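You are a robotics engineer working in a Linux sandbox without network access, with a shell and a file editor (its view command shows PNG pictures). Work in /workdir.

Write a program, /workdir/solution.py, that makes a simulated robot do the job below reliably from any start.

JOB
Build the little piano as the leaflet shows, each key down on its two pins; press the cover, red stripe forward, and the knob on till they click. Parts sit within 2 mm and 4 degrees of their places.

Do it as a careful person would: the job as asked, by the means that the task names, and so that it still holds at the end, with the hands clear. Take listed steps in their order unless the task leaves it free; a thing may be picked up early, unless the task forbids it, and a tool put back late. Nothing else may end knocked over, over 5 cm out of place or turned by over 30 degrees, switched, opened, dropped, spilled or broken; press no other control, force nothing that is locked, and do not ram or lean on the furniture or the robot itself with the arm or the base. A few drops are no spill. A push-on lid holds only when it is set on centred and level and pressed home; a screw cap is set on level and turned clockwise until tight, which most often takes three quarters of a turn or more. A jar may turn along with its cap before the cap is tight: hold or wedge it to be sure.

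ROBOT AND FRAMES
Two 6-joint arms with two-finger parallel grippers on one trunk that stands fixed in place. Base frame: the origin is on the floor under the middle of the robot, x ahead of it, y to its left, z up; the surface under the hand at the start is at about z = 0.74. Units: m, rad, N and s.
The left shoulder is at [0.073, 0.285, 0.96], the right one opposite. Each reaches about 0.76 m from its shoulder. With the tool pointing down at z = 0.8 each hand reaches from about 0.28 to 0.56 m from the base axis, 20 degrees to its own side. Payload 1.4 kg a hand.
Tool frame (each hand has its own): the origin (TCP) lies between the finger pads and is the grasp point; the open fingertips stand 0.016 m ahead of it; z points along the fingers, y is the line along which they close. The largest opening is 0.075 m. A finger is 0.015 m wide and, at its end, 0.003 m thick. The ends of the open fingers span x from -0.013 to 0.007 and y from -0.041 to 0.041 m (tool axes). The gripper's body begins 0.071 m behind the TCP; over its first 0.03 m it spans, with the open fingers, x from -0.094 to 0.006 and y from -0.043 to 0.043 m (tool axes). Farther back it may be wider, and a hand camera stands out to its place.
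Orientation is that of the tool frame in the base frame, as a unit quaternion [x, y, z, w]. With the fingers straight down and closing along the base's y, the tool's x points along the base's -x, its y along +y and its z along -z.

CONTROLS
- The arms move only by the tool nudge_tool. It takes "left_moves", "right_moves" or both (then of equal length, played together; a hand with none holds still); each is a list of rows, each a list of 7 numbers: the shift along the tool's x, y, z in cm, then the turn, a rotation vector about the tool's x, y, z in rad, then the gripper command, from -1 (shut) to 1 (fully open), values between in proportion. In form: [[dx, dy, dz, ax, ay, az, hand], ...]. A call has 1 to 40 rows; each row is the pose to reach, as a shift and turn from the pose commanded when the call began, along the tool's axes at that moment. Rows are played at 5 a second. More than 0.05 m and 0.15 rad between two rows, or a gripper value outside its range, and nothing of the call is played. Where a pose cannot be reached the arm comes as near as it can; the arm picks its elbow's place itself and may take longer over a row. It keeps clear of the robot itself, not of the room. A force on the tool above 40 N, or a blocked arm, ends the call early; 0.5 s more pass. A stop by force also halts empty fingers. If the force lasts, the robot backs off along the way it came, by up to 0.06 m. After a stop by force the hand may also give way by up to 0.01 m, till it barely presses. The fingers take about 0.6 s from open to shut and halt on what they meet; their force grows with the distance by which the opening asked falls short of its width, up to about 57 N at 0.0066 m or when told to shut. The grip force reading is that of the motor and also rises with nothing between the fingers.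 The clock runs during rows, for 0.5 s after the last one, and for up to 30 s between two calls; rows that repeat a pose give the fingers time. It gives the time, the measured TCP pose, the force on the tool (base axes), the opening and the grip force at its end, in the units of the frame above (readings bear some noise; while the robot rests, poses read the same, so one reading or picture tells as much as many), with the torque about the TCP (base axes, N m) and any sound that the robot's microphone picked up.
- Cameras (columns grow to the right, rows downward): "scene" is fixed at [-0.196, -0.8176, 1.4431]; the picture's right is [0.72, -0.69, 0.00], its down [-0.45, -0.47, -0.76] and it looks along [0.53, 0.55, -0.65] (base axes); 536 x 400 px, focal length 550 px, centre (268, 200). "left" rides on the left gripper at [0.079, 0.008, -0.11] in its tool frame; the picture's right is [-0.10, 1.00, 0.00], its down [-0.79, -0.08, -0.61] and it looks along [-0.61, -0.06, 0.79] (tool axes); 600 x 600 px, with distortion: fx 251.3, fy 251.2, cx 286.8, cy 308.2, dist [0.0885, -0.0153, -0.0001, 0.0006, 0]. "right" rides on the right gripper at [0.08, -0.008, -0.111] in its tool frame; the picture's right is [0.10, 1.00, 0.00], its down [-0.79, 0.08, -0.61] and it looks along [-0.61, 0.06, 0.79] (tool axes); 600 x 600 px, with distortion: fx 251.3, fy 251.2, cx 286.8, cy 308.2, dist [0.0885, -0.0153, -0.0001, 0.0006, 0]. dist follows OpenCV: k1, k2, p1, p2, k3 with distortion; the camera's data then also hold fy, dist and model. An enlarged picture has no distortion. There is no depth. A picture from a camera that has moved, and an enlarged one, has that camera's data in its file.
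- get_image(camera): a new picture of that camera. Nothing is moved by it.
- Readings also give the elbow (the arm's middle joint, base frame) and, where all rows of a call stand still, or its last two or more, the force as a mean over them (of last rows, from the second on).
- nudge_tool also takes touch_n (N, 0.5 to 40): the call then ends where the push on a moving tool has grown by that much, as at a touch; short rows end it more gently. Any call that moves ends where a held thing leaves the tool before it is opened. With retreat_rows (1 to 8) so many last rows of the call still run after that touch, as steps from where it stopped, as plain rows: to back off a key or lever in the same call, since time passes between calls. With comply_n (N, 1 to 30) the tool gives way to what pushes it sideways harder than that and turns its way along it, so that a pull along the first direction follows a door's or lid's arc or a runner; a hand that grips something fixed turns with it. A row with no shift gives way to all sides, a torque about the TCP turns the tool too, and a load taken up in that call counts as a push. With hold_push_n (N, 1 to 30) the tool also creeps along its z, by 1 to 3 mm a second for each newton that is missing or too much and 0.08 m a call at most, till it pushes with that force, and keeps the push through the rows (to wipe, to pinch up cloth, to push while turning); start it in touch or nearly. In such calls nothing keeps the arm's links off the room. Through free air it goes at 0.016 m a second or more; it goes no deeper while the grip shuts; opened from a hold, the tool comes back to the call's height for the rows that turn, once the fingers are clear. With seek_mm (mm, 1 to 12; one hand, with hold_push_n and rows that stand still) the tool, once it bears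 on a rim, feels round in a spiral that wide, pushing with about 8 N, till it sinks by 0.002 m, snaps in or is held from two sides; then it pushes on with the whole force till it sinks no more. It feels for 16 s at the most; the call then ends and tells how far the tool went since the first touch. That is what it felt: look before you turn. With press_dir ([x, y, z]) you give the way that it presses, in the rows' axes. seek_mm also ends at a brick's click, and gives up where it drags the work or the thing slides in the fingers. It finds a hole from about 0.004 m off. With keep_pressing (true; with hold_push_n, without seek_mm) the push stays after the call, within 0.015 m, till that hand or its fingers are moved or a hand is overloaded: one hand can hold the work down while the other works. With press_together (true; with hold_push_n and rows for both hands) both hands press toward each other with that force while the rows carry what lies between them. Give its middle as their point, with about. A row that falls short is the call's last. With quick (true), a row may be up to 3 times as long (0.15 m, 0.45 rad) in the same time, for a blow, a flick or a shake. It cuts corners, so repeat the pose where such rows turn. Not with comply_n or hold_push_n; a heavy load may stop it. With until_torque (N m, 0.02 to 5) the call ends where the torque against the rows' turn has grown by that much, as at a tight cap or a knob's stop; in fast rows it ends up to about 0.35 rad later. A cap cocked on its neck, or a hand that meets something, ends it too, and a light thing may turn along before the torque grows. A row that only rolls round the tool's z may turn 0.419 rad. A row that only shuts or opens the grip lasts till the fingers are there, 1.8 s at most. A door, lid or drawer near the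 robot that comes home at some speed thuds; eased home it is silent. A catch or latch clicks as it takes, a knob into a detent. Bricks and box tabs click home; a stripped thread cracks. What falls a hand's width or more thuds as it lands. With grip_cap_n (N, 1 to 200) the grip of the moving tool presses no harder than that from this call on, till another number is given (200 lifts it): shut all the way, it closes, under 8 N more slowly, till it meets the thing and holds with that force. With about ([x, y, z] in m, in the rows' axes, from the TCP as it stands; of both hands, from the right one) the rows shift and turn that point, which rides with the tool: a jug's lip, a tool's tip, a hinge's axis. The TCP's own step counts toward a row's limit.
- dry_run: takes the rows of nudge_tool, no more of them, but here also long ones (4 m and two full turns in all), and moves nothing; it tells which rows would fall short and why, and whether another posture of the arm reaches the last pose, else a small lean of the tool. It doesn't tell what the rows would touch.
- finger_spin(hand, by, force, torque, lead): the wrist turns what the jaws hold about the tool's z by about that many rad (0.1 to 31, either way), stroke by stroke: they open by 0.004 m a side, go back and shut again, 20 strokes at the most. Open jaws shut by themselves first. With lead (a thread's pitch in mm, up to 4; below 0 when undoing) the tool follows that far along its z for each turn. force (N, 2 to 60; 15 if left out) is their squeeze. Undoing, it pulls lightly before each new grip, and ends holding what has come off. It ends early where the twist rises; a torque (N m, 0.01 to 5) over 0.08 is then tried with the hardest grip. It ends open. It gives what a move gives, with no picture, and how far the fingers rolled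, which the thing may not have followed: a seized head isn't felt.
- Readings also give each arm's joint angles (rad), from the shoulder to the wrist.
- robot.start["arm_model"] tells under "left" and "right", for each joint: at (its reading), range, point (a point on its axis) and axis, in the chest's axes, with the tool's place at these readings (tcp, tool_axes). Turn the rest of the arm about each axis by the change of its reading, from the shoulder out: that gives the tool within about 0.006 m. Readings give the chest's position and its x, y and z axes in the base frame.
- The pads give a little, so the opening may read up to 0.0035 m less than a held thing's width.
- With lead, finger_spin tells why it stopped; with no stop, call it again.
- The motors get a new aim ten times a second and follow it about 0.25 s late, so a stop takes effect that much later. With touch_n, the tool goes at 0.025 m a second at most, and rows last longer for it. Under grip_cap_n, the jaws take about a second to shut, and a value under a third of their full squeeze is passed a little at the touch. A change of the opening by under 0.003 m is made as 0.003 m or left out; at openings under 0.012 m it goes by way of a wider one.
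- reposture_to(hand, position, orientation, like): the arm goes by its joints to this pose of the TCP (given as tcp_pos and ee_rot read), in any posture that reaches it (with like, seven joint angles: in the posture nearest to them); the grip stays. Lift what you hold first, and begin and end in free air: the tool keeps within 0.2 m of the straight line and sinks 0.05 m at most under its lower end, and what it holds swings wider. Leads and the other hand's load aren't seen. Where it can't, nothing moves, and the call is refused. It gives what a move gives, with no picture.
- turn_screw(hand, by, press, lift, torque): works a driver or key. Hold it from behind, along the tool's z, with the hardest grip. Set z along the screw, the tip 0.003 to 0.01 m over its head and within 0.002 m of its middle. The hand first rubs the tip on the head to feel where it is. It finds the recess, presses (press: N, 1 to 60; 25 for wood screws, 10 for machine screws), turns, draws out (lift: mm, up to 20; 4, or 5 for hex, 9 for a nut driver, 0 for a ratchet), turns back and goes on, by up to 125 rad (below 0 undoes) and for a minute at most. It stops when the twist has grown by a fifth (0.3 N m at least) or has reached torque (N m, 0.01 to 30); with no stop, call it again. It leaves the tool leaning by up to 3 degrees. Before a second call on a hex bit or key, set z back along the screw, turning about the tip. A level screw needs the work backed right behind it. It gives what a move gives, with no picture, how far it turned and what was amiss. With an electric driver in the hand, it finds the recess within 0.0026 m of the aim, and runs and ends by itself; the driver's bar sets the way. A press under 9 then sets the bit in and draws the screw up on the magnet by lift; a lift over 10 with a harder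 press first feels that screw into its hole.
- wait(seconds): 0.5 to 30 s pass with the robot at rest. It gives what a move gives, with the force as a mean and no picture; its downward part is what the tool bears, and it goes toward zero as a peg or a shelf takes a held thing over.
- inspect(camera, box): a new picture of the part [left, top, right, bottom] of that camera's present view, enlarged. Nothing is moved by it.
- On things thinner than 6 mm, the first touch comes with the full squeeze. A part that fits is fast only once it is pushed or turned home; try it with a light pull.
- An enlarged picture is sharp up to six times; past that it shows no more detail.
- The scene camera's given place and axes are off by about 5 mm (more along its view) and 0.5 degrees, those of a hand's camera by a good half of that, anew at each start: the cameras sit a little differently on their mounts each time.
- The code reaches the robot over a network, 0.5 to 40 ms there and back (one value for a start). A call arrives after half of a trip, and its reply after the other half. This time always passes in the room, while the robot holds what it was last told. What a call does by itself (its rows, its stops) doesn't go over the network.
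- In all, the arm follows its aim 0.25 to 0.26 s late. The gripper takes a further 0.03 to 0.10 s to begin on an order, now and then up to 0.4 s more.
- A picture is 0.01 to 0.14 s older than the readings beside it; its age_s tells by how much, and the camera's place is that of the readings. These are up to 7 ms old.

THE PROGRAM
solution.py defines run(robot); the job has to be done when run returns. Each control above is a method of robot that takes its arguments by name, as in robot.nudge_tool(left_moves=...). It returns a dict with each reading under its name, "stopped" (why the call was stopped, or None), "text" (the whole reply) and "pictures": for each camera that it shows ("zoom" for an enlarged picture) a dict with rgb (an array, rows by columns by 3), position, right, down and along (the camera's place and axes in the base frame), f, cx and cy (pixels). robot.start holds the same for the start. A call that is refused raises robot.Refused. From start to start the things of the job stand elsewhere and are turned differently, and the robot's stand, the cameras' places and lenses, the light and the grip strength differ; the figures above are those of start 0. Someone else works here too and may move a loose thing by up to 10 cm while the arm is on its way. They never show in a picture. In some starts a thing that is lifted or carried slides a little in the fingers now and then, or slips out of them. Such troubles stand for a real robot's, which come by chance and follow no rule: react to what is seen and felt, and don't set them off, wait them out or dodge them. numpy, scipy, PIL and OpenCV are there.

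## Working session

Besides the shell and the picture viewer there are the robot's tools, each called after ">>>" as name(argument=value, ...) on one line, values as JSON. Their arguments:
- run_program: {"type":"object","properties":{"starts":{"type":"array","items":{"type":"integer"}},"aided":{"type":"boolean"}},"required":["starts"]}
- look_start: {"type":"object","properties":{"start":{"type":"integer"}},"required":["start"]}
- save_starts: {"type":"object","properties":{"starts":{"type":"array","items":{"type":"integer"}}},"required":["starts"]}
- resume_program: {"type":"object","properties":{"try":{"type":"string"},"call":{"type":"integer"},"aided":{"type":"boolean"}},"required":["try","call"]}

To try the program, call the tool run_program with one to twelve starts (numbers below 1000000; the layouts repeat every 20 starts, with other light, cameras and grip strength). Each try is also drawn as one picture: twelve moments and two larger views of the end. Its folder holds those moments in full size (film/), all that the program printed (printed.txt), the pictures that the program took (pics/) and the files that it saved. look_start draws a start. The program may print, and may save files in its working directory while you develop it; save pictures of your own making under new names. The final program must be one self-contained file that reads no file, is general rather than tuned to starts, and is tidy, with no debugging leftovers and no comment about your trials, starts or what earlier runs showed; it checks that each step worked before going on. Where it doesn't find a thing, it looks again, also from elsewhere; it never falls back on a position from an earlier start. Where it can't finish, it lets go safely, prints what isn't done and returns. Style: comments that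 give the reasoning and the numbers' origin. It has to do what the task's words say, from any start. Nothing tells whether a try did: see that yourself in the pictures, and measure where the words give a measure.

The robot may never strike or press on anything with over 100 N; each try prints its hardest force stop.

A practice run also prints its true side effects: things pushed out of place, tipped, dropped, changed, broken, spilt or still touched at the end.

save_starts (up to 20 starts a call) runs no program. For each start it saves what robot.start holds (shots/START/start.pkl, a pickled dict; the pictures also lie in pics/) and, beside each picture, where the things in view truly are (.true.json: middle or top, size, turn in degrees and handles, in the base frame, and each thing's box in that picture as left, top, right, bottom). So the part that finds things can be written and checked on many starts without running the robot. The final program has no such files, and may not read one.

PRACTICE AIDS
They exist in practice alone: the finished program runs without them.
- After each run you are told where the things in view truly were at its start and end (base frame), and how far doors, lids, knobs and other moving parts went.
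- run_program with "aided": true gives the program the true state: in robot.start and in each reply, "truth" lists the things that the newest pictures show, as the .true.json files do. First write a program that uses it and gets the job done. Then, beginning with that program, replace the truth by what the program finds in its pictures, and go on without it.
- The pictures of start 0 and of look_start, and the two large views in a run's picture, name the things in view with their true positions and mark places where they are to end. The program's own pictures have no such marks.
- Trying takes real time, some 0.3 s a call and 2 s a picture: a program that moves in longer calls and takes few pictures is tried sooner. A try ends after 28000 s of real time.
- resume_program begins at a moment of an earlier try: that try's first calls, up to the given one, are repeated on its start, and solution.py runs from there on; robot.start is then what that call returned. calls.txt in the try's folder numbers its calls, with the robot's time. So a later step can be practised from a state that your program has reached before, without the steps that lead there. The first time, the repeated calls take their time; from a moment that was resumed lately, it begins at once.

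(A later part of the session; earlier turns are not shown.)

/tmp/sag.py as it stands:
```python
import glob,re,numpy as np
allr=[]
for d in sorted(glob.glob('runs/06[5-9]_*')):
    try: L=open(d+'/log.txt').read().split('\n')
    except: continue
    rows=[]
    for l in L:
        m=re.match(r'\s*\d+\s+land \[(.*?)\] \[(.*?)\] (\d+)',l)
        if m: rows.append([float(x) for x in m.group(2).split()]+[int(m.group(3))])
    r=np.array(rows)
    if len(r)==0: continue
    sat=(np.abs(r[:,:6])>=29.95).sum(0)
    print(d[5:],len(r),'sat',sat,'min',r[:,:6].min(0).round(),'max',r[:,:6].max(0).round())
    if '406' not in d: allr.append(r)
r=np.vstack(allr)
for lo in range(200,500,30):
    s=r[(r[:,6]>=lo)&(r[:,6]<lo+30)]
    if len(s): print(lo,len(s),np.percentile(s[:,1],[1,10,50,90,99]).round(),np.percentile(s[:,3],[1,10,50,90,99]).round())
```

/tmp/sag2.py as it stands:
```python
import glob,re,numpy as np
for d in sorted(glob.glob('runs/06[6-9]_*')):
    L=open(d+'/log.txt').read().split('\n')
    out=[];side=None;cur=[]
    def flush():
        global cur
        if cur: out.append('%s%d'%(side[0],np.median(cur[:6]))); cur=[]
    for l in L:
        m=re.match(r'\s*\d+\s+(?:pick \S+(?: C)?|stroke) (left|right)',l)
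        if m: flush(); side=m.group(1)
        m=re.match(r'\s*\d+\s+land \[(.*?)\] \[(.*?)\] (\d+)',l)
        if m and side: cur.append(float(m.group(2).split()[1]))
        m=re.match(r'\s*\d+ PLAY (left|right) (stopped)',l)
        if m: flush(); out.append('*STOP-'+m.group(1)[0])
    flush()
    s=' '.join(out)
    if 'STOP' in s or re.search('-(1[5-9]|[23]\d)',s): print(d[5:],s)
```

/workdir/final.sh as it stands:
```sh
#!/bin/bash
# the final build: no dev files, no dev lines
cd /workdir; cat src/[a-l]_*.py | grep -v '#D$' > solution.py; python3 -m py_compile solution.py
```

>>> run_program(starts=[406,300,7724,9034])

```text
start 406: the program ran to its end; ended at 1685 s after 901 calls; force stops 0; side effects: none; picture: runs/070_start406/film.png
truly, at the start (base frame, m): key bed middle [0.335, 0.064, 0.765], turned -84.0 degrees; c note key middle [0.274, 0.35, 0.752], turned -4.0 degrees; sharp key middle [0.385, -0.138, 0.758], turned 73.0 degrees; d note key middle [0.482, 0.34, 0.752], turned -2.0 degrees; sharp key middle [0.362, -0.194, 0.758], turned -91.0 degrees; e note key middle [0.222, 0.352, 0.752], turned -2.0 degrees; f note key middle [0.394, 0.427, 0.753], turned -3.0 degrees; sharp key middle [0.381, -0.245, 0.758], turned -92.0 degrees; g note key middle [0.326, 0.347, 0.752], turned -3.0 degrees; sharp key middle [0.362, -0.286, 0.758], turned -92.0 degrees; a note key middle [0.43, 0.342, 0.752], turned -4.0 degrees; sharp key middle [0.362, -0.332, 0.758], turned -89.0 degrees; b note key middle [0.215, -0.22, 0.752], turned 179.0 degrees; top c note key middle [0.271, -0.272, 0.752], turned 180.0 degrees; key cover middle [0.475, -0.24, 0.754], turned -90.0 degrees; volume knob middle [0.474, 0.45, 0.753],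 turned 73.0 degrees
truly, at the end (base frame, m): key bed middle [0.273, 0.045, 0.765], turned -88.0 degrees; c note key middle [0.264, 0.11, 0.767], turned -88.0 degrees; sharp key middle [0.293, -0.021, 0.773], turned -88.0 degrees; d note key middle [0.265, 0.087, 0.767], turned -88.0 degrees; sharp key middle [0.292, 0.033, 0.773], turned -88.0 degrees; e note key middle [0.266, 0.064, 0.767], turned -88.0 degrees; f note key middle [0.267, 0.041, 0.767], turned -88.0 degrees; sharp key middle [0.292, 0.006, 0.773], turned -88.0 degrees; g note key middle [0.268, 0.016, 0.767], turned -88.0 degrees; sharp key middle [0.291, 0.074, 0.773], turned -88.0 degrees; a note key middle [0.268, -0.007, 0.767], turned -88.0 degrees; sharp key middle [0.289, 0.102, 0.773], turned -88.0 degrees; b note key middle [0.269, -0.031, 0.767], turned -88.0 degrees; top c note key middle [0.27, -0.054, 0.767], turned -88.0 degrees; key cover middle [0.345, 0.032, 0.788], turned -88.0 degrees; volume knob middle [0.251, 0.145, 0.788], turned 153.0 degrees
built

start 300: the program ran to its end; ended at 1144 s after 721 calls; force stops 0; side effects: none; picture: runs/070_start300/film.png
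truly, at the start (base frame, m): key bed middle [0.332, -0.132, 0.765], turned 173.0 degrees; c note key middle [0.272, 0.136, 0.752], turned 0.0 degrees; sharp key middle [0.367, -0.357, 0.758], turned -88.0 degrees; d note key middle [0.479, 0.14, 0.752], turned 2.0 degrees; sharp key middle [0.367, -0.403, 0.758], turned -91.0 degrees; e note key middle [0.22, 0.134, 0.752], turned 2.0 degrees; f note key middle [0.376, 0.138, 0.752], turned 3.0 degrees; sharp key middle [0.366, -0.449, 0.758], turned -90.0 degrees; g note key middle [0.324, 0.137, 0.752], turned 1.0 degrees; sharp key middle [0.366, -0.495, 0.758], turned -92.0 degrees; a note key middle [0.427, 0.139, 0.752], turned 0.0 degrees; sharp key middle [0.366, -0.541, 0.758], turned -89.0 degrees; b note key middle [0.219, -0.428, 0.752], turned 179.0 degrees; top c note key middle [0.271, -0.428, 0.752], turned -179.0 degrees; key cover middle [0.479, -0.449, 0.754], turned -90.0 degrees; volume knob middle [0.347, 0.262, 0.753], turned -89.0 degrees
truly, at the end (base frame, m): key bed middle [0.284, -0.101, 0.765], turned -88.0 degrees; c note key middle [0.276, -0.035, 0.767], turned -88.0 degrees; sharp key middle [0.302, -0.072, 0.773], turned -88.0 degrees; d note key middle [0.277, -0.058, 0.767], turned -88.0 degrees; sharp key middle [0.305, -0.167, 0.773], turned -89.0 degrees; e note key middle [0.278, -0.082, 0.767], turned -88.0 degrees; f note key middle [0.279, -0.105, 0.767], turned -88.0 degrees; sharp key middle [0.304, -0.113, 0.773], turned -88.0 degrees; g note key middle [0.279, -0.129, 0.767], turned -88.0 degrees; sharp key middle [0.301, -0.044, 0.773], turned -88.0 degrees; a note key middle [0.28, -0.153, 0.767], turned -88.0 degrees; sharp key middle [0.304, -0.14, 0.773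], turned -88.0 degrees; b note key middle [0.28, -0.176, 0.767], turned -88.0 degrees; top c note key middle [0.281, -0.2, 0.767], turned -88.0 degrees; key cover middle [0.356, -0.115, 0.788], turned -88.0 degrees; volume knob middle [0.263, 0.0, 0.788], turned -82.0 degrees
built

start 7724: the program ran to its end; ended at 1244 s after 769 calls; force stops 0; side effects: none; picture: runs/070_start7724/film.png
truly, at the start (base frame, m): key bed middle [0.439, -0.056, 0.765], turned -3.0 degrees; c note key middle [0.419, 0.246, 0.752], turned -2.0 degrees; sharp key middle [0.514, -0.258, 0.758], turned -89.0 degrees; d note key middle [0.627, 0.243, 0.752], turned 0.0 degrees; sharp key middle [0.514, -0.304, 0.758], turned -92.0 degrees; e note key middle [0.367, 0.247, 0.752], turned 0.0 degrees; f note key middle [0.523, 0.245, 0.752], turned 1.0 degrees; sharp key middle [0.513, -0.35, 0.758], turned -91.0 degrees; g note key middle [0.471, 0.245, 0.752], turned -1.0 degrees; sharp key middle [0.512, -0.396, 0.758], turned -93.0 degrees; a note key middle [0.575, 0.244, 0.752], turned -2.0 degrees; sharp key middle [0.512, -0.442, 0.758], turned -90.0 degrees; b note key middle [0.366, -0.328, 0.752], turned 178.0 degrees; top c note key middle [0.418, -0.328, 0.752], turned -180.0 degrees; key cover middle [0.625, -0.351, 0.754], turned -91.0 degrees; volume knob middle [0.499, 0.37, 0.753], turned -91.0 degrees
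truly, at the end (base frame, m): key bed middle [0.426, -0.022, 0.765], turned -89.0 degrees; c note key middle [0.418, 0.045, 0.767], turned -88.0 degrees; sharp key middle [0.446, -0.087, 0.773], turned -89.0 degrees; d note key middle [0.418, 0.021, 0.767], turned -88.0 degrees; sharp key middle [0.443, 0.036, 0.773], turned -88.0 degrees; e note key middle [0.419, -0.002, 0.767], turned -89.0 degrees; f note key middle [0.42, -0.026, 0.767], turned -88.0 degrees; sharp key middle [0.444, 0.008, 0.773], turned -89.0 degrees; g note key middle [0.421, -0.049, 0.767], turned -89.0 degrees; sharp key middle [0.445, -0.033, 0.773], turned -89.0 degrees; a note key middle [0.421, -0.073, 0.767], turned -89.0 degrees; sharp key middle [0.445, -0.061, 0.773], turned -88.0 degrees; b note key middle [0.422, -0.097, 0.767], turned -89.0 degrees; top c note key middle [0.422, -0.12, 0.767], turned -89.0 degrees; key cover middle [0.498, -0.036, 0.788], turned -88.0 degrees; volume knob middle [0.405, 0.08, 0.788], turned -101.0 degrees
built

start 9034: the program ran to its end; ended at 1082 s after 654 calls; force stops 0; side effects: none; picture: runs/070_start9034/film.png
truly, at the start (base frame, m): key bed middle [0.31, 0.018, 0.765], turned -169.0 degrees; c note key middle [0.27, 0.288, 0.752], turned -1.0 degrees; sharp key middle [0.363, -0.198, 0.758], turned -88.0 degrees; d note key middle [0.478, 0.288, 0.752], turned 1.0 degrees; sharp key middle [0.363, -0.244, 0.758], turned -91.0 degrees; e note key middle [0.218, 0.288, 0.752], turned 1.0 degrees; f note key middle [0.374, 0.288, 0.752], turned 2.0 degrees; sharp key middle [0.363, -0.29, 0.758], turned -90.0 degrees; g note key middle [0.322, 0.288, 0.752], turned 0.0 degrees; sharp key middle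 [0.363, -0.336, 0.758], turned -92.0 degrees; a note key middle [0.426, 0.288, 0.752], turned -1.0 degrees; sharp key middle [0.338, -0.383, 0.758], turned 83.0 degrees; b note key middle [0.215, -0.27, 0.752], turned 179.0 degrees; top c note key middle [0.267, -0.27, 0.752], turned -179.0 degrees; key cover middle [0.475, -0.29, 0.754], turned -90.0 degrees; volume knob middle [0.348, 0.413, 0.753], turned -90.0 degrees
truly, at the end (base frame, m): key bed middle [0.309, -0.001, 0.765], turned -90.0 degrees; c note key middle [0.303, 0.065, 0.767], turned -90.0 degrees; sharp key middle [0.328, -0.014, 0.773], turned -90.0 degrees; d note key middle [0.303, 0.042, 0.767], turned -90.0 degrees; sharp key middle [0.328, 0.056, 0.773], turned -90.0 degrees; e note key middle [0.303, 0.018, 0.767], turned -90.0 degrees; f note key middle [0.303, -0.005, 0.767], turned -90.0 degrees; sharp key middle [0.327, 0.027, 0.773], turned -90.0 degrees; g note key middle [0.303, -0.029, 0.767], turned -90.0 degrees; sharp key middle [0.328, -0.041, 0.773], turned -90.0 degrees; a note key middle [0.303, -0.052, 0.767], turned -90.0 degrees; sharp key middle [0.328, -0.067, 0.773], turned -90.0 degrees; b note key middle [0.304, -0.076, 0.767], turned -90.0 degrees; top c note key middle [0.303, -0.099, 0.767], turned -90.0 degrees; key cover middle [0.381, -0.017, 0.788], turned -90.0 degrees; volume knob middle [0.291, 0.1, 0.788], turned -112.0 degrees
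built
```

```bash
cd /workdir; sed -i "s/06\[6-9\]_/070_/" /tmp/sag2.py; python3 /tmp/sag2.py 2>/dev/null; sed -i "s/06\[5-9\]_/070_/; s/if '406' not in d/if True/" /tmp/sag.py; python3 /tmp/sag.py | head -4; grep -h "partner\|PLAY" runs/070_*/log.txt | cut -c1-170; python3 dev/lg.py 070 | cut -c1-400
```

```text
070_start300 r-3 r-4 l0 r-6 l-2 r-6 l0 r-4 r-8 r-10 r-5 r-5 r-7 r-10 r-8 r-5 *STOP-r l-3 *STOP-l
070_start406 l-6 l-8 l-6 l-7 l-5 l-2 l-2 l-4 l-6 l-2 r-5 *STOP-r r-4 r-4 r0 r-3 r-1 r-2 r-4 r-3 r-5 l-7 l-9
070_start7724 r-4 l1 l0 l1 l3 l0 l-3 l1 *STOP-l l-2 l-1 l-4 l-3 l-3 r-3 r-4 r0 r0 r-1 r-1 r0 r0 r-5 l-1
070_start9034 l-1 l-6 l-4 l-3 l-5 l-4 l-3 r0 r-8 *STOP-r r-4 r-8 r-3 r-1 r-2 r-7 r-7 r-3 r-4 l-5
070_start300 90 sat [0 0 0 0 0 0] min [ -1. -13.  -6. -16.  -7.  -4.] max [ 4.  0. 12.  5.  4.  4.]
070_start406 160 sat [0 0 0 0 0 0] min [ -3. -14. -11.  -7.  -6.  -4.] max [4. 2. 7. 7. 5. 5.]
070_start7724 93 sat [0 0 0 0 0 0] min [  0.  -7.  -9. -13.  -3.  -1.] max [ 5.  4. 19.  7.  8.  8.]
070_start9034 91 sat [0 0 0 0 0 0] min [ -0. -12.  -6.  -4.  -6.  -3.] max [5. 1. 7. 5. 4. 6.]
 279 PLAY left None None 11.60 [" arm can: row 4 (row 4: the arm would meet the robot's body; short by 0.004 m and 0.0 rad)"]
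 279    partner right [0.5 0.1 4.  0.2 0.6 0.2]
 291 PLAY left None None 11.60 [" arm can: row 4 (row 4: the arm would meet the robot's body; short by 0.005 m and 0.0 rad)"]
 291    partner right [-0.2 -0.2 -0.   0.   0.   0. ]
 303 PLAY left None None 11.60 [" arm can: row 3 (row 3: the arm would meet the robot's body; short by 0.003 m and 0.0 rad)"]
 303    partner right [0. 0. 0. 0. 0. 0.]
 313 PLAY left None None 11.60 [" arm can: row 3 (row 3: the arm would meet the robot's body; short by 0.003 m and 0.0 rad)"]
 313    partner right [0. 0. 0. 0. 0. 0.]
 323 PLAY left None None 11.60 [" arm can: row 4 (row 4: the arm would meet the robot's body; short by 0.005 m and 0.0 rad)"]
 323    partner right [0. 0. 0. 0. 0. 0.]
 336 PLAY left None None 11.60 [" arm can: row 3 (row 3: the arm would meet the robot's body; short by 0.004 m and 0.0 rad)"]
 336    partner right [ 0.1 -0.   0.   0.   0.   0. ]
 343 PLAY left None None 11.60 ["rm can: row 16 (row 16: the arm would meet the robot's body; short by 0.003 m and 0.0 rad)"]
 343    partner right [0.  0.1 0.  0.  0.  0. ]
 343 PLAY left None None 11.60 [" arm can: row 3 (row 3: the arm would meet the robot's body; short by 0.004 m and 0.0 rad)"]
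 344    partner right [0. 0. 0. 0. 0. 0.]
 638 PLAY right stopped in row 9 (right hand): it sank and bears again, or is held from two sides; the commanded pose is now the measured one snap 39.30 []
 639    partner left [ 0.4  0.2 -0.  -0.1 -0.  -0.2]
 672 PLAY left stopped in row 20 (left hand): it sank and bears again, or is held from two sides; the commanded pose is now the measured one None 22.10 []
 672    partner right [-3.  -1.1  2.1  0.2  0.2 -0.8]
 678 PLAY left None snap 22.10 []
 678    partner right [-0.1 -0.  -0.   0.   0.   0. ]
 388 PLAY right stopped in row 3 (right hand): the held thing left the tool; the commanded pose is now the measured one None 12.60 []
 389    partner left [-3.4  0.4  1.7 -0.6 -0.  -0.4]
 735 PLAY right None snap 39.20 []
 736    partner left [ 0.1 -0.   0.   0.1  0.1  0. ]
 980    partner right [ 1.6 -2.1  0.3  0.1 -0.1 -0.1]
1133 PLAY left None snap 21.30 []
1134    partner right [-0.1 -0.2 -0.   0.1 -0.  -0. ]
 258 PLAY left stopped in row 2 (left hand): the held thing left the tool; the commanded pose is now the measured one None 13.00 []
 259    partner right [ 0.5 -0.3  2.4 -0.1  1.1  0.5]
 683 PLAY right None snap 39.30 []
 684    partner left [ 0.2  0.5 -0.1 -0.1 -0.2 -0.1]
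 721 PLAY left None snap 21.90 []
 722    partner right [-3.9 -0.8  1.4 -0.2 -0.4 -0.6]
 291 PLAY right None None 75.10 [" can: row 18 (row 18: the arm would meet the robot's body; short by 0.005 m and 0.035 rad)"]
 291    partner left [-3.2 -0.1  2.5 -0.4  0.  -0.2]
 294 PLAY right None None 33.00 ["rm can: row 11 (row 11: the arm would meet the robot's body; short by 0.004 m and 0.0 rad)"]
 294    partner left [-0.2 -0.1  0.2  0.   0.   0. ]
 296 PLAY right None None 33.00 ["rm can: row 2 (row 2: the arm would meet the robot's body; short by 0.006 m and 0.017 rad)"]
 296    partner left [0. 0. 0. 0. 0. 0.]
 301 PLAY right stopped in row 3 (right hand): the held thing left the tool; the commanded pose is now the measured one None 11.60 []
 302    partner left [0. 0. 0. 0. 0. 0.]
 595 PLAY right None snap 39.10 []
 596    partner left [ 0.1  0.  -0.   0.   0.   0. ]
 637 PLAY left None snap 21.10 []
 638    partner right [-5.6 -2.1 -1.3  0.1  0.1 -0.7]
== 070_start300
cal [1.2 1.7 2. ] sssssssstroke right 32/32 
G right b0 p10 s-6 c0.6 z2.2 z1.7 !hold[88.2, 69.9, -0.1, 1.0, -1.7, 3.3, 0.4, 0.2]... G. f0.4
A left b0 p20 s11 c2.3 z1.6... !PLAY left None None 11.60 [" arm can: row 4 (row 4: the arm would meet the robot's body; short by 0.004 m and 0.0 rad)"] G....! !PLAY left None None 11.60 [" arm can: row 4 (row 4: the arm would meet the robot's body; short by 0.005 m and 0.0 rad)"] G![0.0, -1.2, -0.2, 23.9, -1.3, -0.2, 24.3] .... !PLAY left None None 11.60 [" arm can: row 3 (row 3: the arm would me
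sharp right b0 p0 s0 c0.0 !closer0.48 z1.6... G. f0.9
cover right b1 p0 s0 c0.0 z2.9! z-0.1... G. P1
knob left b0 p0 s0 c0.0 z0.0... G. !PLAY left stopped in row 20 (left hand): it sank and bears again, or is held from two sides; the commanded pose is now the measured one None 22.10 []. P1
quiet: 11
== 070_start406
cal [1.5 2.1 3.2] ssssssssssstroke left 7/7 
B right b0 p0 s-6 c0.3 z-0.4 !PLAY right stopped in row 3 (right hand): the held thing left the tool; the commanded pose is now the measured one None 12.60 []..... G. f0.1
sharp right b0 p0 s0 c0.0 !closer0.53 z-1.1... G. f-0.2
sharp right b1 p0 s0 c0.0 !closer0.57 z-0.4 !set down [ 396.7 -196.2  744.     0.     0.    30. ]
cover right b1 p0 s0 c0.0 z-2.0 z0.1.......!. G. P1
knob left b0 p20 s0 c1.4 z0.3... G !bed[46.5, 42.7] !hold[10.7, 40.8, -0.0, 0.0, 0.0, 0.1, -0.0, 0.0]....! G![0.0, -0.1, 0.5, 1.3, 0.2, 0.0, 3.4]  !bed[48.5, 41.8] !hold[17.8, 45.9, -0.0, 0.0, 0.0, 0.1, -0.0, 0.0]... G![0.0, -0.6, 0.6, 1.4, 0.3, 0.2, 1.4]  !bed[54.5, 47.8] !hold[24.5, 46.2, 0.0, 0.9, -0.6, -0.2, 0.0, 0.0].... G![0.0, -0.2, -1.0, 1.6, -0.3, 0.2, 5.3] . !bed[53.8, 48.2] !hold[28.6, 
knob left b0 p0 s0 c0.0 z0.1. !hold[50.1, 93.2, -0.0, -0.2, 0.4, 0.1, 0.0, -0.0]. G. P1
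quiet: 14
== 070_start7724
cal [1.4 1.9 1.9] sssssssssstroke right 25/25 stroke left 4/4 stroke left 2/2 stroke left 2/2 stroke left 2/2 stroke left 2/2 
D left b0 p10 s-16 c2.3 z2.2 z2.2 !PLAY left stopped in row 2 (left hand): the held thing left the tool; the commanded pose is now the measured one None 13.00 []... G. f0.4
G left b0 p20 s0 c1.4 !closer0.19 z0.5.. G. f0.2
A left b0 p20 s-6 c1.6 !closer0.19 z1.2.. G. f0.3
sharp right b0 p20 s0 c1.4 !closer0.53 z0.1... G. f0.4
sharp right b0 p10 s0 c0.3 !closer0.53 z0.1... G. f-0.5
cover right b1 p20 s-16 c3.3 z1.7 !hold[35.1, 69.8, -0.9, 0.6, -3.2, -0.2, 0.7, 0.4] !hold[31.9, 65.1, -1.3, 0.6, -3.0, -0.2, 0.8, 0.5] !hold[30.3, 66.1, -0.6, 0.6, -3.1, -0.1, 0.7, 0.5] !hold[36.8, 65.4, -0.2, 0.6, -3.1, -0.1, 0.7, 0.5] !hold[30.1, 66.1, -0.6, 0.6, -3.1, -0.1, 0.7, 0.5] !hold[32.8, 64.7, -0.2, 0.6, -3.1, -0.0, 0.7, 0.5] !set down [ 497.7 -264.8  744.     0.     0.   180. ]
quiet: 10
== 070_start9034
cal [1.4 1.7 2.3] ssssssssstroke left 23/23 
B right b0 p0 s-6 c0.3 !PLAY right None None 75.10 [" can: row 18 (row 18: the arm would meet the robot's body; short by 0.005 m and 0.035 rad)"] !PLAY right None None 33.00 ["rm can: row 11 (row 11: the arm would meet the robot's body; short by 0.004 m and 0.0 rad)"] !PLAY right None None 33.00 ["rm can: row 2 (row 2: the arm would meet the robot's body; short by 0.006 m and 0.017 rad)"] z23.3!
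B right b0 p0 s-11 c0.9 z-0.2 !PLAY right stopped in row 3 (right hand): the held thing left the tool; the commanded pose is now the measured one None 11.60 []... G. f-0.2
sharp right b0 p0 s0 c0.0 z0.4 !hold[78.0, 82.5, 0.0, -3.5, 6.2, -1.8, 0.4, 0.2].... G. f-0.0
sharp right b0 p0 s0 c0.0 z0.8.. G... G![5.48, -1.1, -0.7, 15.7, -1.5, -0.7, 16.9] . f0.0
sharp right b1 p0 s0 c0.0 z0.3 !set down [ 327.7 -353.6  744.     0.     0.   -30. ]
quiet: 12
```

```bash
cd /workdir; f=runs/070_start406/log.txt; n=$(grep -n "pick knob" $f | head -1 | cut -d: -f1); sed -n "$n,\$p" $f | grep -v land | cut -c1-150 | head -120; ls runs/070_start406/pics | tail -130 | head -20; ls dev
```

```text
 737 pick knob left back0 pitch20 slant0 cost1.4 room 20.00
 740    again 0.79 1.00 [ 8.6  1.3  2.9  0.1 -1.1 -0. ] 741.59
 742    closer 0.87 [-0.6 -0.   0.3 -0.1 -0.1  0. ]
 743    at pick [-0.1  1.1  0.3]
 743    width 22.00 [   0.    -5.3   21.4 -116.4  116.4   20.6]
 748    bed [76.1 76.4] [-0.6 -0.3 -0.2  0.3  0.2 -0.2]
 748    held [58.2 84.6] [53.3 74.8] [ 0.4  0.1  0.2  1.3  0.1 -0. ]
 749    hold [58.2 84.6] [53.3 74.8] [ 0.4  0.1  0.2  1.3  0.1 -0. ]
 749   holes [-1.2  1.2 44.7]
 759    bed [65.4 65.5] [ 0.2 -1.5  0.2 -0.1  0.2 -0.1]
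 759    held [61.1 90.2] [61.  94.8] [-0.  -0.2  0.1  0.1  0.2  0. ]
 760    hold [61.1 90.2] [61.  94.8] [-0.  -0.2  0.1  0.1  0.2  0. ]
 760   holes [-0.6  1.2 13.9]
 774    bed [63.1 59.7] [-0.3 -0.4 -0.2 -0.   0.1  0.1]
 774    held [61.9 89.8] [62.4 96.4] [ 0.  -0.1  0.  -0.1  0.2  0. ]
 775    hold [61.9 89.8] [62.4 96.4] [ 0.  -0.1  0.  -0.1  0.2  0. ]
 775   holes [ 0.5  0.  13.9]
 778    glide 0.00 [-0.1  0.5  1.3] [0.2, 0.0, 3.4]
 783    bed [46.5 42.7] [ 0.3  1.3 -0.5 -0.  -0.2  0. ]
 783    held [10.7 40.8] [ 1.7 17.3] [-0.   0.   0.   0.1 -0.   0. ]
 784    hold [10.7 40.8] [ 1.7 17.3] [-0.   0.   0.   0.1 -0.   0. ]
 796    bed [64.8 66.3] [-1.4 -1.1 -0.5 -0.1  0.3 -0.3]
 796    held [65.  93.2] [66.7 98.2] [ 0.   0.3 -0.1  0.1 -0.1  0. ]
 797    hold [65.  93.2] [66.7 98.2] [ 0.   0.3 -0.1  0.1 -0.1  0. ]
 797   holes [-1.4 -3.1 38.2]
 807    bed [66.3 63.3] [ 1.2  0.6  0.5  0.2 -0.2  0.4]
 807    held [60.  89.6] [58.5 91.8] [-0.  -0.2  0.1 -0.1 -0.3  0. ]
 808    hold [60.  89.6] [58.5 91.8] [-0.  -0.2  0.1 -0.1 -0.3  0. ]
 808   holes [-2.  -0.5 15. ]
 819    bed [66.  65.4] [ 0.  -1.1  0.4 -0.1  0.  -0.2]
 819    held [58.7 89.9] [56.1 92.9] [ 0.   0.  -0.   0.1  0.   0. ]
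 820    hold [58.7 89.9] [56.1 92.9] [ 0.   0.  -0.   0.1  0.   0. ]
 820   holes [ 0.3  0.9 15.1]
 832    bed [62.5 60.4] [-0.4  0.5 -0.  -0.   0.1  0.2]
 832    held [64.5 90.3] [66.5 95.7] [ 0.   0.  -0.   0.1  0.2  0. ]
 833    hold [64.5 90.3] [66.5 95.7] [ 0.   0.  -0.   0.1  0.2  0. ]
 833   holes [ 0.6 -0.2 13.8]
 837    glide 0.00 [-0.6  0.6  1.4] [0.3, 0.2, 1.4]
 845    bed [48.5 41.8] [-0.2  1.6 -0.3 -0.1 -0.3  0.1]
 845    held [17.8 45.9] [ 4.6 22.6] [-0.   0.   0.   0.1 -0.   0. ]
 846    hold [17.8 45.9] [ 4.6 22.6] [-0.   0.   0.   0.1 -0.   0. ]
 859    bed [66.  67.5] [-1.1 -0.3 -0.3  0.   0.3 -0.4]
 859    held [63.2 93.9] [ 62.9 100.9] [ 0.   0.2 -0.1  0.1 -0.1  0. ]
 860    hold [63.2 93.9] [ 62.9 100.9] [ 0.   0.2 -0.1  0.1 -0.1  0. ]
 860   holes [-1.8 -3.2 37.6]
 871    bed [66.3 66.1] [ 1.7 -1.3  0.3  0.  -0.   0.1]
 871    held [62.2 89.3] [62.1 92.1] [-0.  -0.1  0.   0.   0.1  0. ]
 872    hold [62.2 89.3] [62.1 92.1] [-0.  -0.1  0.   0.   0.1  0. ]
 872   holes [-2.1  0.6 14.4]
 888    bed [67.2 66.2] [-0.1  0.4  0.3  0.2  0.   0. ]
 888    held [64.  91.2] [64.5 95.8] [ 0.  -0.   0.  -0.   0.1  0. ]
 889    hold [64.  91.2] [64.5 95.8] [ 0.  -0.   0.  -0.   0.1  0. ]
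 889   holes [ 0.5 -0.1 15.7]
 892    glide 0.00 [-0.2 -1.   1.6] [-0.3, 0.2, 5.3]
 901    bed [54.5 47.8] [ 0.4  1.  -0.4 -0.  -0.3 -0.1]
 901    held [24.5 46.2] [ 8.2 22.3] [ 0.   0.9 -0.6 -0.2  0.   0. ]
 903    hold [24.5 46.2] [ 8.2 22.3] [ 0.   0.9 -0.6 -0.2  0.   0. ]
 919    bed [63.6 65.2] [-1.7 -0.1 -0.5 -0.   0.4 -0.2]
 919    held [64.6 94.3] [ 64.5 100.2] [ 0.   0.1 -0.  -0.1 -0.2  0. ]
 920    hold [64.6 94.3] [ 64.5 100.2] [ 0.   0.1 -0.  -0.1 -0.2  0. ]
 920   holes [-2.5 -4.1 37.2]
 932    bed [65.1 62. ] [ 1.9 -0.2  0.3  0.  -0.4  0.4]
 932    held [60.1 90.2] [58.3 94.6] [-0.  -0.1  0.1  0.1  0.2  0. ]
 933    hold [60.1 90.2] [58.3 94.6] [-0.  -0.1  0.1  0.1  0.2  0. ]
 933   holes [-1.1  0.3 15.1]
 942    bed [65.  61.9] [-0.5 -0.7  0.4 -0.   0.2 -0. ]
 942    held [61.8 92.1] [62.9 98.8] [-0.  -0.1  0.  -0.1 -0.1  0. ]
 943    hold [61.8 92.1] [62.9 98.8] [-0.  -0.1  0.  -0.1 -0.1  0. ]
 943   holes [ 0.4  0.9 13.2]
 952    bed [64.4 62.3] [ 0.  -0.1  0.1  0.   0.  -0.1]
 952    held [58.1 88.2] [55.  90.2] [ 0.   0.1 -0.  -0.  -0.2  0. ]
 953    hold [58.1 88.2] [55.  90.2] [ 0.   0.1 -0.  -0.  -0.2  0. ]
 953   holes [-0.4  0.2 15.3]
 956    glide 0.00 [-0.6 -0.4 11.3] [-3.2, 3.0, 19.4]
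 961    bed [61.3 51.6] [ 0.1 -0.4 -0.1 -0.1  0.1 -0. ]
 961    held [59.7 89.1] [58.6 93.4] [ 0.  -0.1  0.  -0.   0.1  0. ]
 962    hold [59.7 89.1] [58.6 93.4] [ 0.  -0.1  0.  -0.   0.1  0. ]
 962   holes [-0.7 -0.2 11.2]
 980    partner right [ 1.6 -2.1  0.3  0.1 -0.1 -0.1]
 980    sought 0
 986    bed [53.8 48.2] [ 0.4  1.1 -0.3  0.1 -0.3 -0.1]
 986    held [28.6 46.9] [13.4 28.7] [-0.   0.8 -0.4 -0.4  0.   0. ]
 987    hold [28.6 46.9] [13.4 28.7] [-0.   0.8 -0.4 -0.4  0.   0. ]
 997    bed [66.  68.8] [-1.5 -0.7 -0.2  0.   0.4 -0.3]
 997    held [59.9 93.6] [56.9 99.1] [ 0.1  0.2 -0.1  0.4 -0.1  0. ]
 998    hold [59.9 93.6] [56.9 99.1] [ 0.1  0.2 -0.1  0.4 -0.1  0. ]
 998   holes [-1.8 -3.3 37.3]
1007    bed [65.9 65. ] [ 1.3  0.4  0.7  0.  -0.3  0.5]
1007    held [60.9 90.6] [59.8 94.9] [-0.1 -0.2  0.1 -0.2  0.1  0. ]
1008    hold [60.9 90.6] [59.8 94.9] [-0.1 -0.2  0.1 -0.2  0.1  0. ]
1008   holes [-0.9  1.1 14.5]
1021    bed [64.1 61.7] [-0.6 -0.3  0.2  0.1  0.1 -0. ]
1021    held [61.6 87.9] [61.1 90.3] [ 0.  -0.   0.   0.1 -0.2  0. ]
1022    hold [61.6 87.9] [61.1 90.3] [ 0.  -0.   0.   0.1 -0.2  0. ]
1022   holes [-0.1 -0.9 14.4]
1032    bed [65.6 64.3] [ 0.2  0.  -0.1 -0.   0.1  0. ]
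1032    held [60.9 88.8] [60.  90.1] [ 0.  -0.   0.  -0.1  0.   0. ]
1033    hold [60.9 88.8] [60.  90.1] [ 0.  -0.   0.  -0.1  0.   0. ]
1033   holes [-0.3 -0.3 15.7]
1037    glide 0.00 [-0.6 -0.2  1.4] [0.5, 0.7, 4.3]
1042    bed [53.5 46.9] [ 1.   0.5 -0.5 -0.  -0.5 -0.2]
1042    held [15.8 45.6] [ 3.7 21.7] [-0.   0.1 -0.   0.1 -0.   0. ]
1043    hold [15.8 45.6] [ 3.7 21.7] [-0.   0.1 -0.   0.1 -0.   0. ]
1054    bed [70.9 67.6] [-2.2  0.2 -0.1 -0.2  0.3  0.1]
1054    held [59.  93.4] [55.7 96.7] [ 0.   0.2 -0.1  0.1  0.1  0. ]
1055    hold [59.  93.4] [55.7 96.7] [ 0.   0.2 -0.1  0.1  0.1  0. ]
1055   holes [-0.8 -3.1 38. ]
1063    bed [65.1 64.7] [ 1.6 -0.2 -0.   0.2  0.1  0.2]
1063    held [58.7 88.6] [55.1 88.7] [-0.  -0.1  0.1  0.1  0.   0. ]
1064    hold [58.7 88.6] [55.1 88.7] [-0.  -0.1  0.1  0.1  0.   0. ]
1064   holes [-2.  -0.2 14.9]
1073    bed [65.6 65.9] [-0.2 -0.9  0.6 -0.1  0.  -0.1]
1073    held [59.6 88.4] [57.  88.7] [-0.   0.  -0.  -0.1 -0.2  0. ]
1074    hold [59.6 88.4] [57.  88.7] [-0.   0.  -0.  -0.1 -0.2  0. ]
1074   holes [ 0.5  1.  15.3]
1084    bed [65.3 63.6] [ 0.1  0.6 -0.   0.1 -0.1 -0. ]
1084    held [61.3 88.6] [61.1 90.7] [ 0.  0. -0. -0.  0.  0.]
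1085    hold [61.3 88.6] [61.1 90.7] [ 0.  0. -0. -0.  0.  0.]
1085   holes [ 0.2 -0.1 14.4]
1089    glide 0.00 [ 0.4 -0.3  2. ] [0.0, 1.0, 3.3]
829_left.json
829_left.png
830_zoom.json
830_zoom.png
832_left.json
832_left.png
833_zoom.json
833_zoom.png
836_left.json
836_left.png
837_zoom.json
837_zoom.png
839_left.json
839_left.png
840_zoom.json
840_zoom.png
843_left.json
843_left.png
844_zoom.json
844_zoom.png
__pycache__
bedba.pkl
bedba.py
bedba2.py
bedba3.pkl
bedba3.py
bedobs.pkl
bedviews.pkl
cal.pkl
done.pkl
dv.py
e1.py
e2.py
e3.py
ed.py
fd.py
ff.py
fine1.py
fing.pkl
kin.py
kincal.pkl
kincal.py
kincal2.py
kincal3.py
kincal4.py
last.py
lg.py
lr.py
m1.py
mont.py
partobs.pkl
piano.py
piano_old.py
pic.py
reach.py
reach2.py
t1.py
t10.py
t11.py
t12.py
t13.py
t14.py
t15.py
t15b.py
t16.py
t17.py
t18.py
t19.py
t2.py
t20.py
t21.py
t22.py
t23.py
t24.py
t25.py
t26.py
t27.py
t28.py
t29.py
t3.py
t30.py
t31.py
t32.py
t33.py
t34.py
t35.py
t36.py
t37.py
t38.py
t39.py
t4.py
t40.py
t41.py
t42.py
t43.py
t44.py
t45.py
t46.py
t47.py
t48.py
t49.py
t5.py
t50.py
t51.py
t52.py
t53.py
t6.py
t60.py
t61.py
t62.py
t63.py
t64.py
t65.py
t66.py
t67.py
t68.py
t7.py
t8.py
t9.py
unused.py
vis.py
x.py
x1.py
x2.py
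xb.py
xd.py
xe.py
xh.py
xn.py
```

```bash
cd /workdir; python3 - <<'E'
import glob,os
from PIL import Image
fs=sorted(glob.glob('runs/070_start406/pics/*_left.png'),key=lambda f:int(os.path.basename(f).split('_')[0]))
print([os.path.basename(f) for f in fs[-42:]])
E
grep -n "" runs/070_start406/calls.txt | sed -n 690,730p
```

```text
['433_left.png', '440_left.png', '443_left.png', '449_left.png', '452_left.png', '808_left.png', '811_left.png', '818_left.png', '822_left.png', '829_left.png', '832_left.png', '836_left.png', '839_left.png', '843_left.png', '847_left.png', '850_left.png', '855_left.png', '858_left.png', '864_left.png', '867_left.png', '871_left.png', '874_left.png', '878_left.png', '881_left.png', '884_left.png', '889_left.png', '893_left.png', '896_left.png', '903_left.png', '907_left.png', '910_left.png', '914_left.png', '917_left.png', '920_left.png', '924_left.png', '927_left.png', '933_left.png', '940_left.png', '943_left.png', '950_left.png', '953_left.png', '956_left.png']
690:690 1132.4 s nudge_tool
691:691 1134.8 s nudge_tool
692:692 1136.1 s nudge_tool
693:693 1138.8 s nudge_tool
694:694 1138.8 s get_image
695:695 1138.9 s inspect
696:696 1143.4 s nudge_tool
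697:697 1147.3 s nudge_tool
698:698 1147.3 s get_image
699:699 1147.3 s inspect
700:700 1151.9 s nudge_tool
701:701 1155.8 s nudge_tool
702:702 1159.8 s nudge_tool
703:703 1163.7 s nudge_tool
704:704 1163.7 s get_image
705:705 1163.8 s inspect
706:706 1168.2 s nudge_tool
707:707 1172.3 s nudge_tool
708:708 1176.2 s nudge_tool
709:709 1180.2 s nudge_tool
710:710 1180.2 s get_image
711:711 1180.2 s inspect
712:712 1184.8 s nudge_tool
713:713 1188.7 s nudge_tool
714:714 1192.7 s nudge_tool
715:715 1196.6 s nudge_tool
716:716 1196.6 s get_image
717:717 1196.6 s inspect
718:718 1201.2 s nudge_tool
719:719 1205.1 s nudge_tool
720:720 1209.1 s nudge_tool
721:721 1213.0 s nudge_tool
722:722 1213.0 s get_image
723:723 1213.0 s inspect
724:724 1217.6 s nudge_tool
725:725 1221.5 s nudge_tool
726:726 1225.5 s nudge_tool
727:727 1229.4 s nudge_tool
728:728 1229.4 s get_image
729:729 1229.4 s inspect
730:730 1234.1 s nudge_tool
```

```bash
cd /workdir; python3 - <<'E'
from PIL import Image
ims=[Image.open(f'runs/070_start406/pics/{n}_left.png').convert('RGB') for n in (829,832)]
W=Image.new('RGB',(1200,600))
for i,m in enumerate(ims): W.paste(m,(600*i,0))
W.save('view/knob406.png')
E
```

```text
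(no output)
```

View /workdir/view/knob406.png

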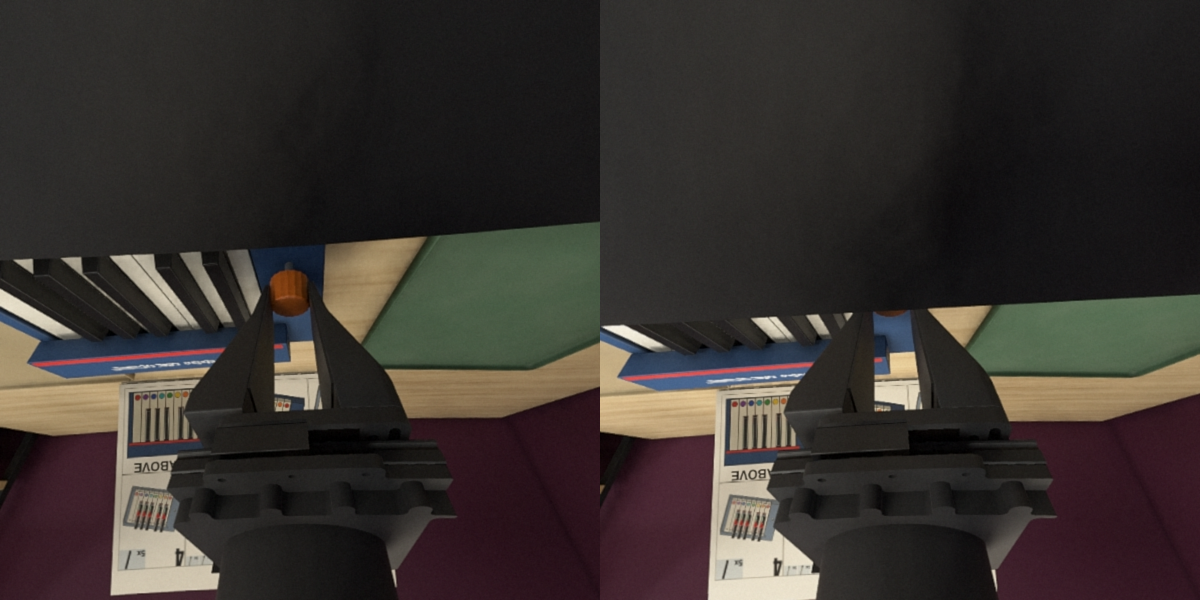

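```bash
cd /workdir; ./final.sh; python3 dev/unused.py; awk 'length>120' solution.py; grep -n "#D\| log(\|keep(\|open(\|pickle" solution.py; wc solution.py; md5sum solution.py; cp solution.py /tmp/final_071.py; sed -n 1,45p solution.py
```

```text
top unused run
undefined set()
  2364  15645 122381 solution.py
d588525a7b533d8c853e5518b7112a1f  solution.py
"""Builds the little piano: eight white keys, five sharps, the cover and the knob, in the leaflet's order.

The pins catch a hole within about 1.5 mm, while the arms' readings are several degrees off. So:

1. Both arms look at the key bed from six sides, which gives each joint's error (Bench.calibrate).
2. The parts are found on the trays by their outlines and labels (Bench.take_stock), and the bed
   is slid to face the robot where both arms reach it (Worker.place_bed).
3. Each part is gripped, then measured against the bed in one picture and moved until its holes
   are over their pins, and let down (Worker.fetch). A fingertip feels whether a key is down;
   the cover and the knob are pressed till they click (Worker.seat_part).
4. A part that has been moved or has fallen is sought again and set upright (Builder.find_again).
"""

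import math
from contextlib import suppress
from itertools import product, takewhile

import cv2
import numpy as np
from scipy.optimize import least_squares
from scipy.spatial import ConvexHull, cKDTree
from scipy.spatial.transform import Rotation

# ----------------------------------------------------------------------------------------
# Poses: 4 x 4 matrices, millimetres and radians
# ----------------------------------------------------------------------------------------

DEG = math.pi / 180


def pose(rotation=np.eye(3), position=(0, 0, 0)):
    T = np.eye(4)
    T[:3, :3], T[:3, 3] = rotation, position
    return T


def shift(x=0., y=0., z=0.):
    return pose(position=(x, y, z))


def turn(x=0., y=0., z=0.):
    return pose(cv2.Rodrigues(np.array([x, y, z], float))[0])


def twist(v):
```

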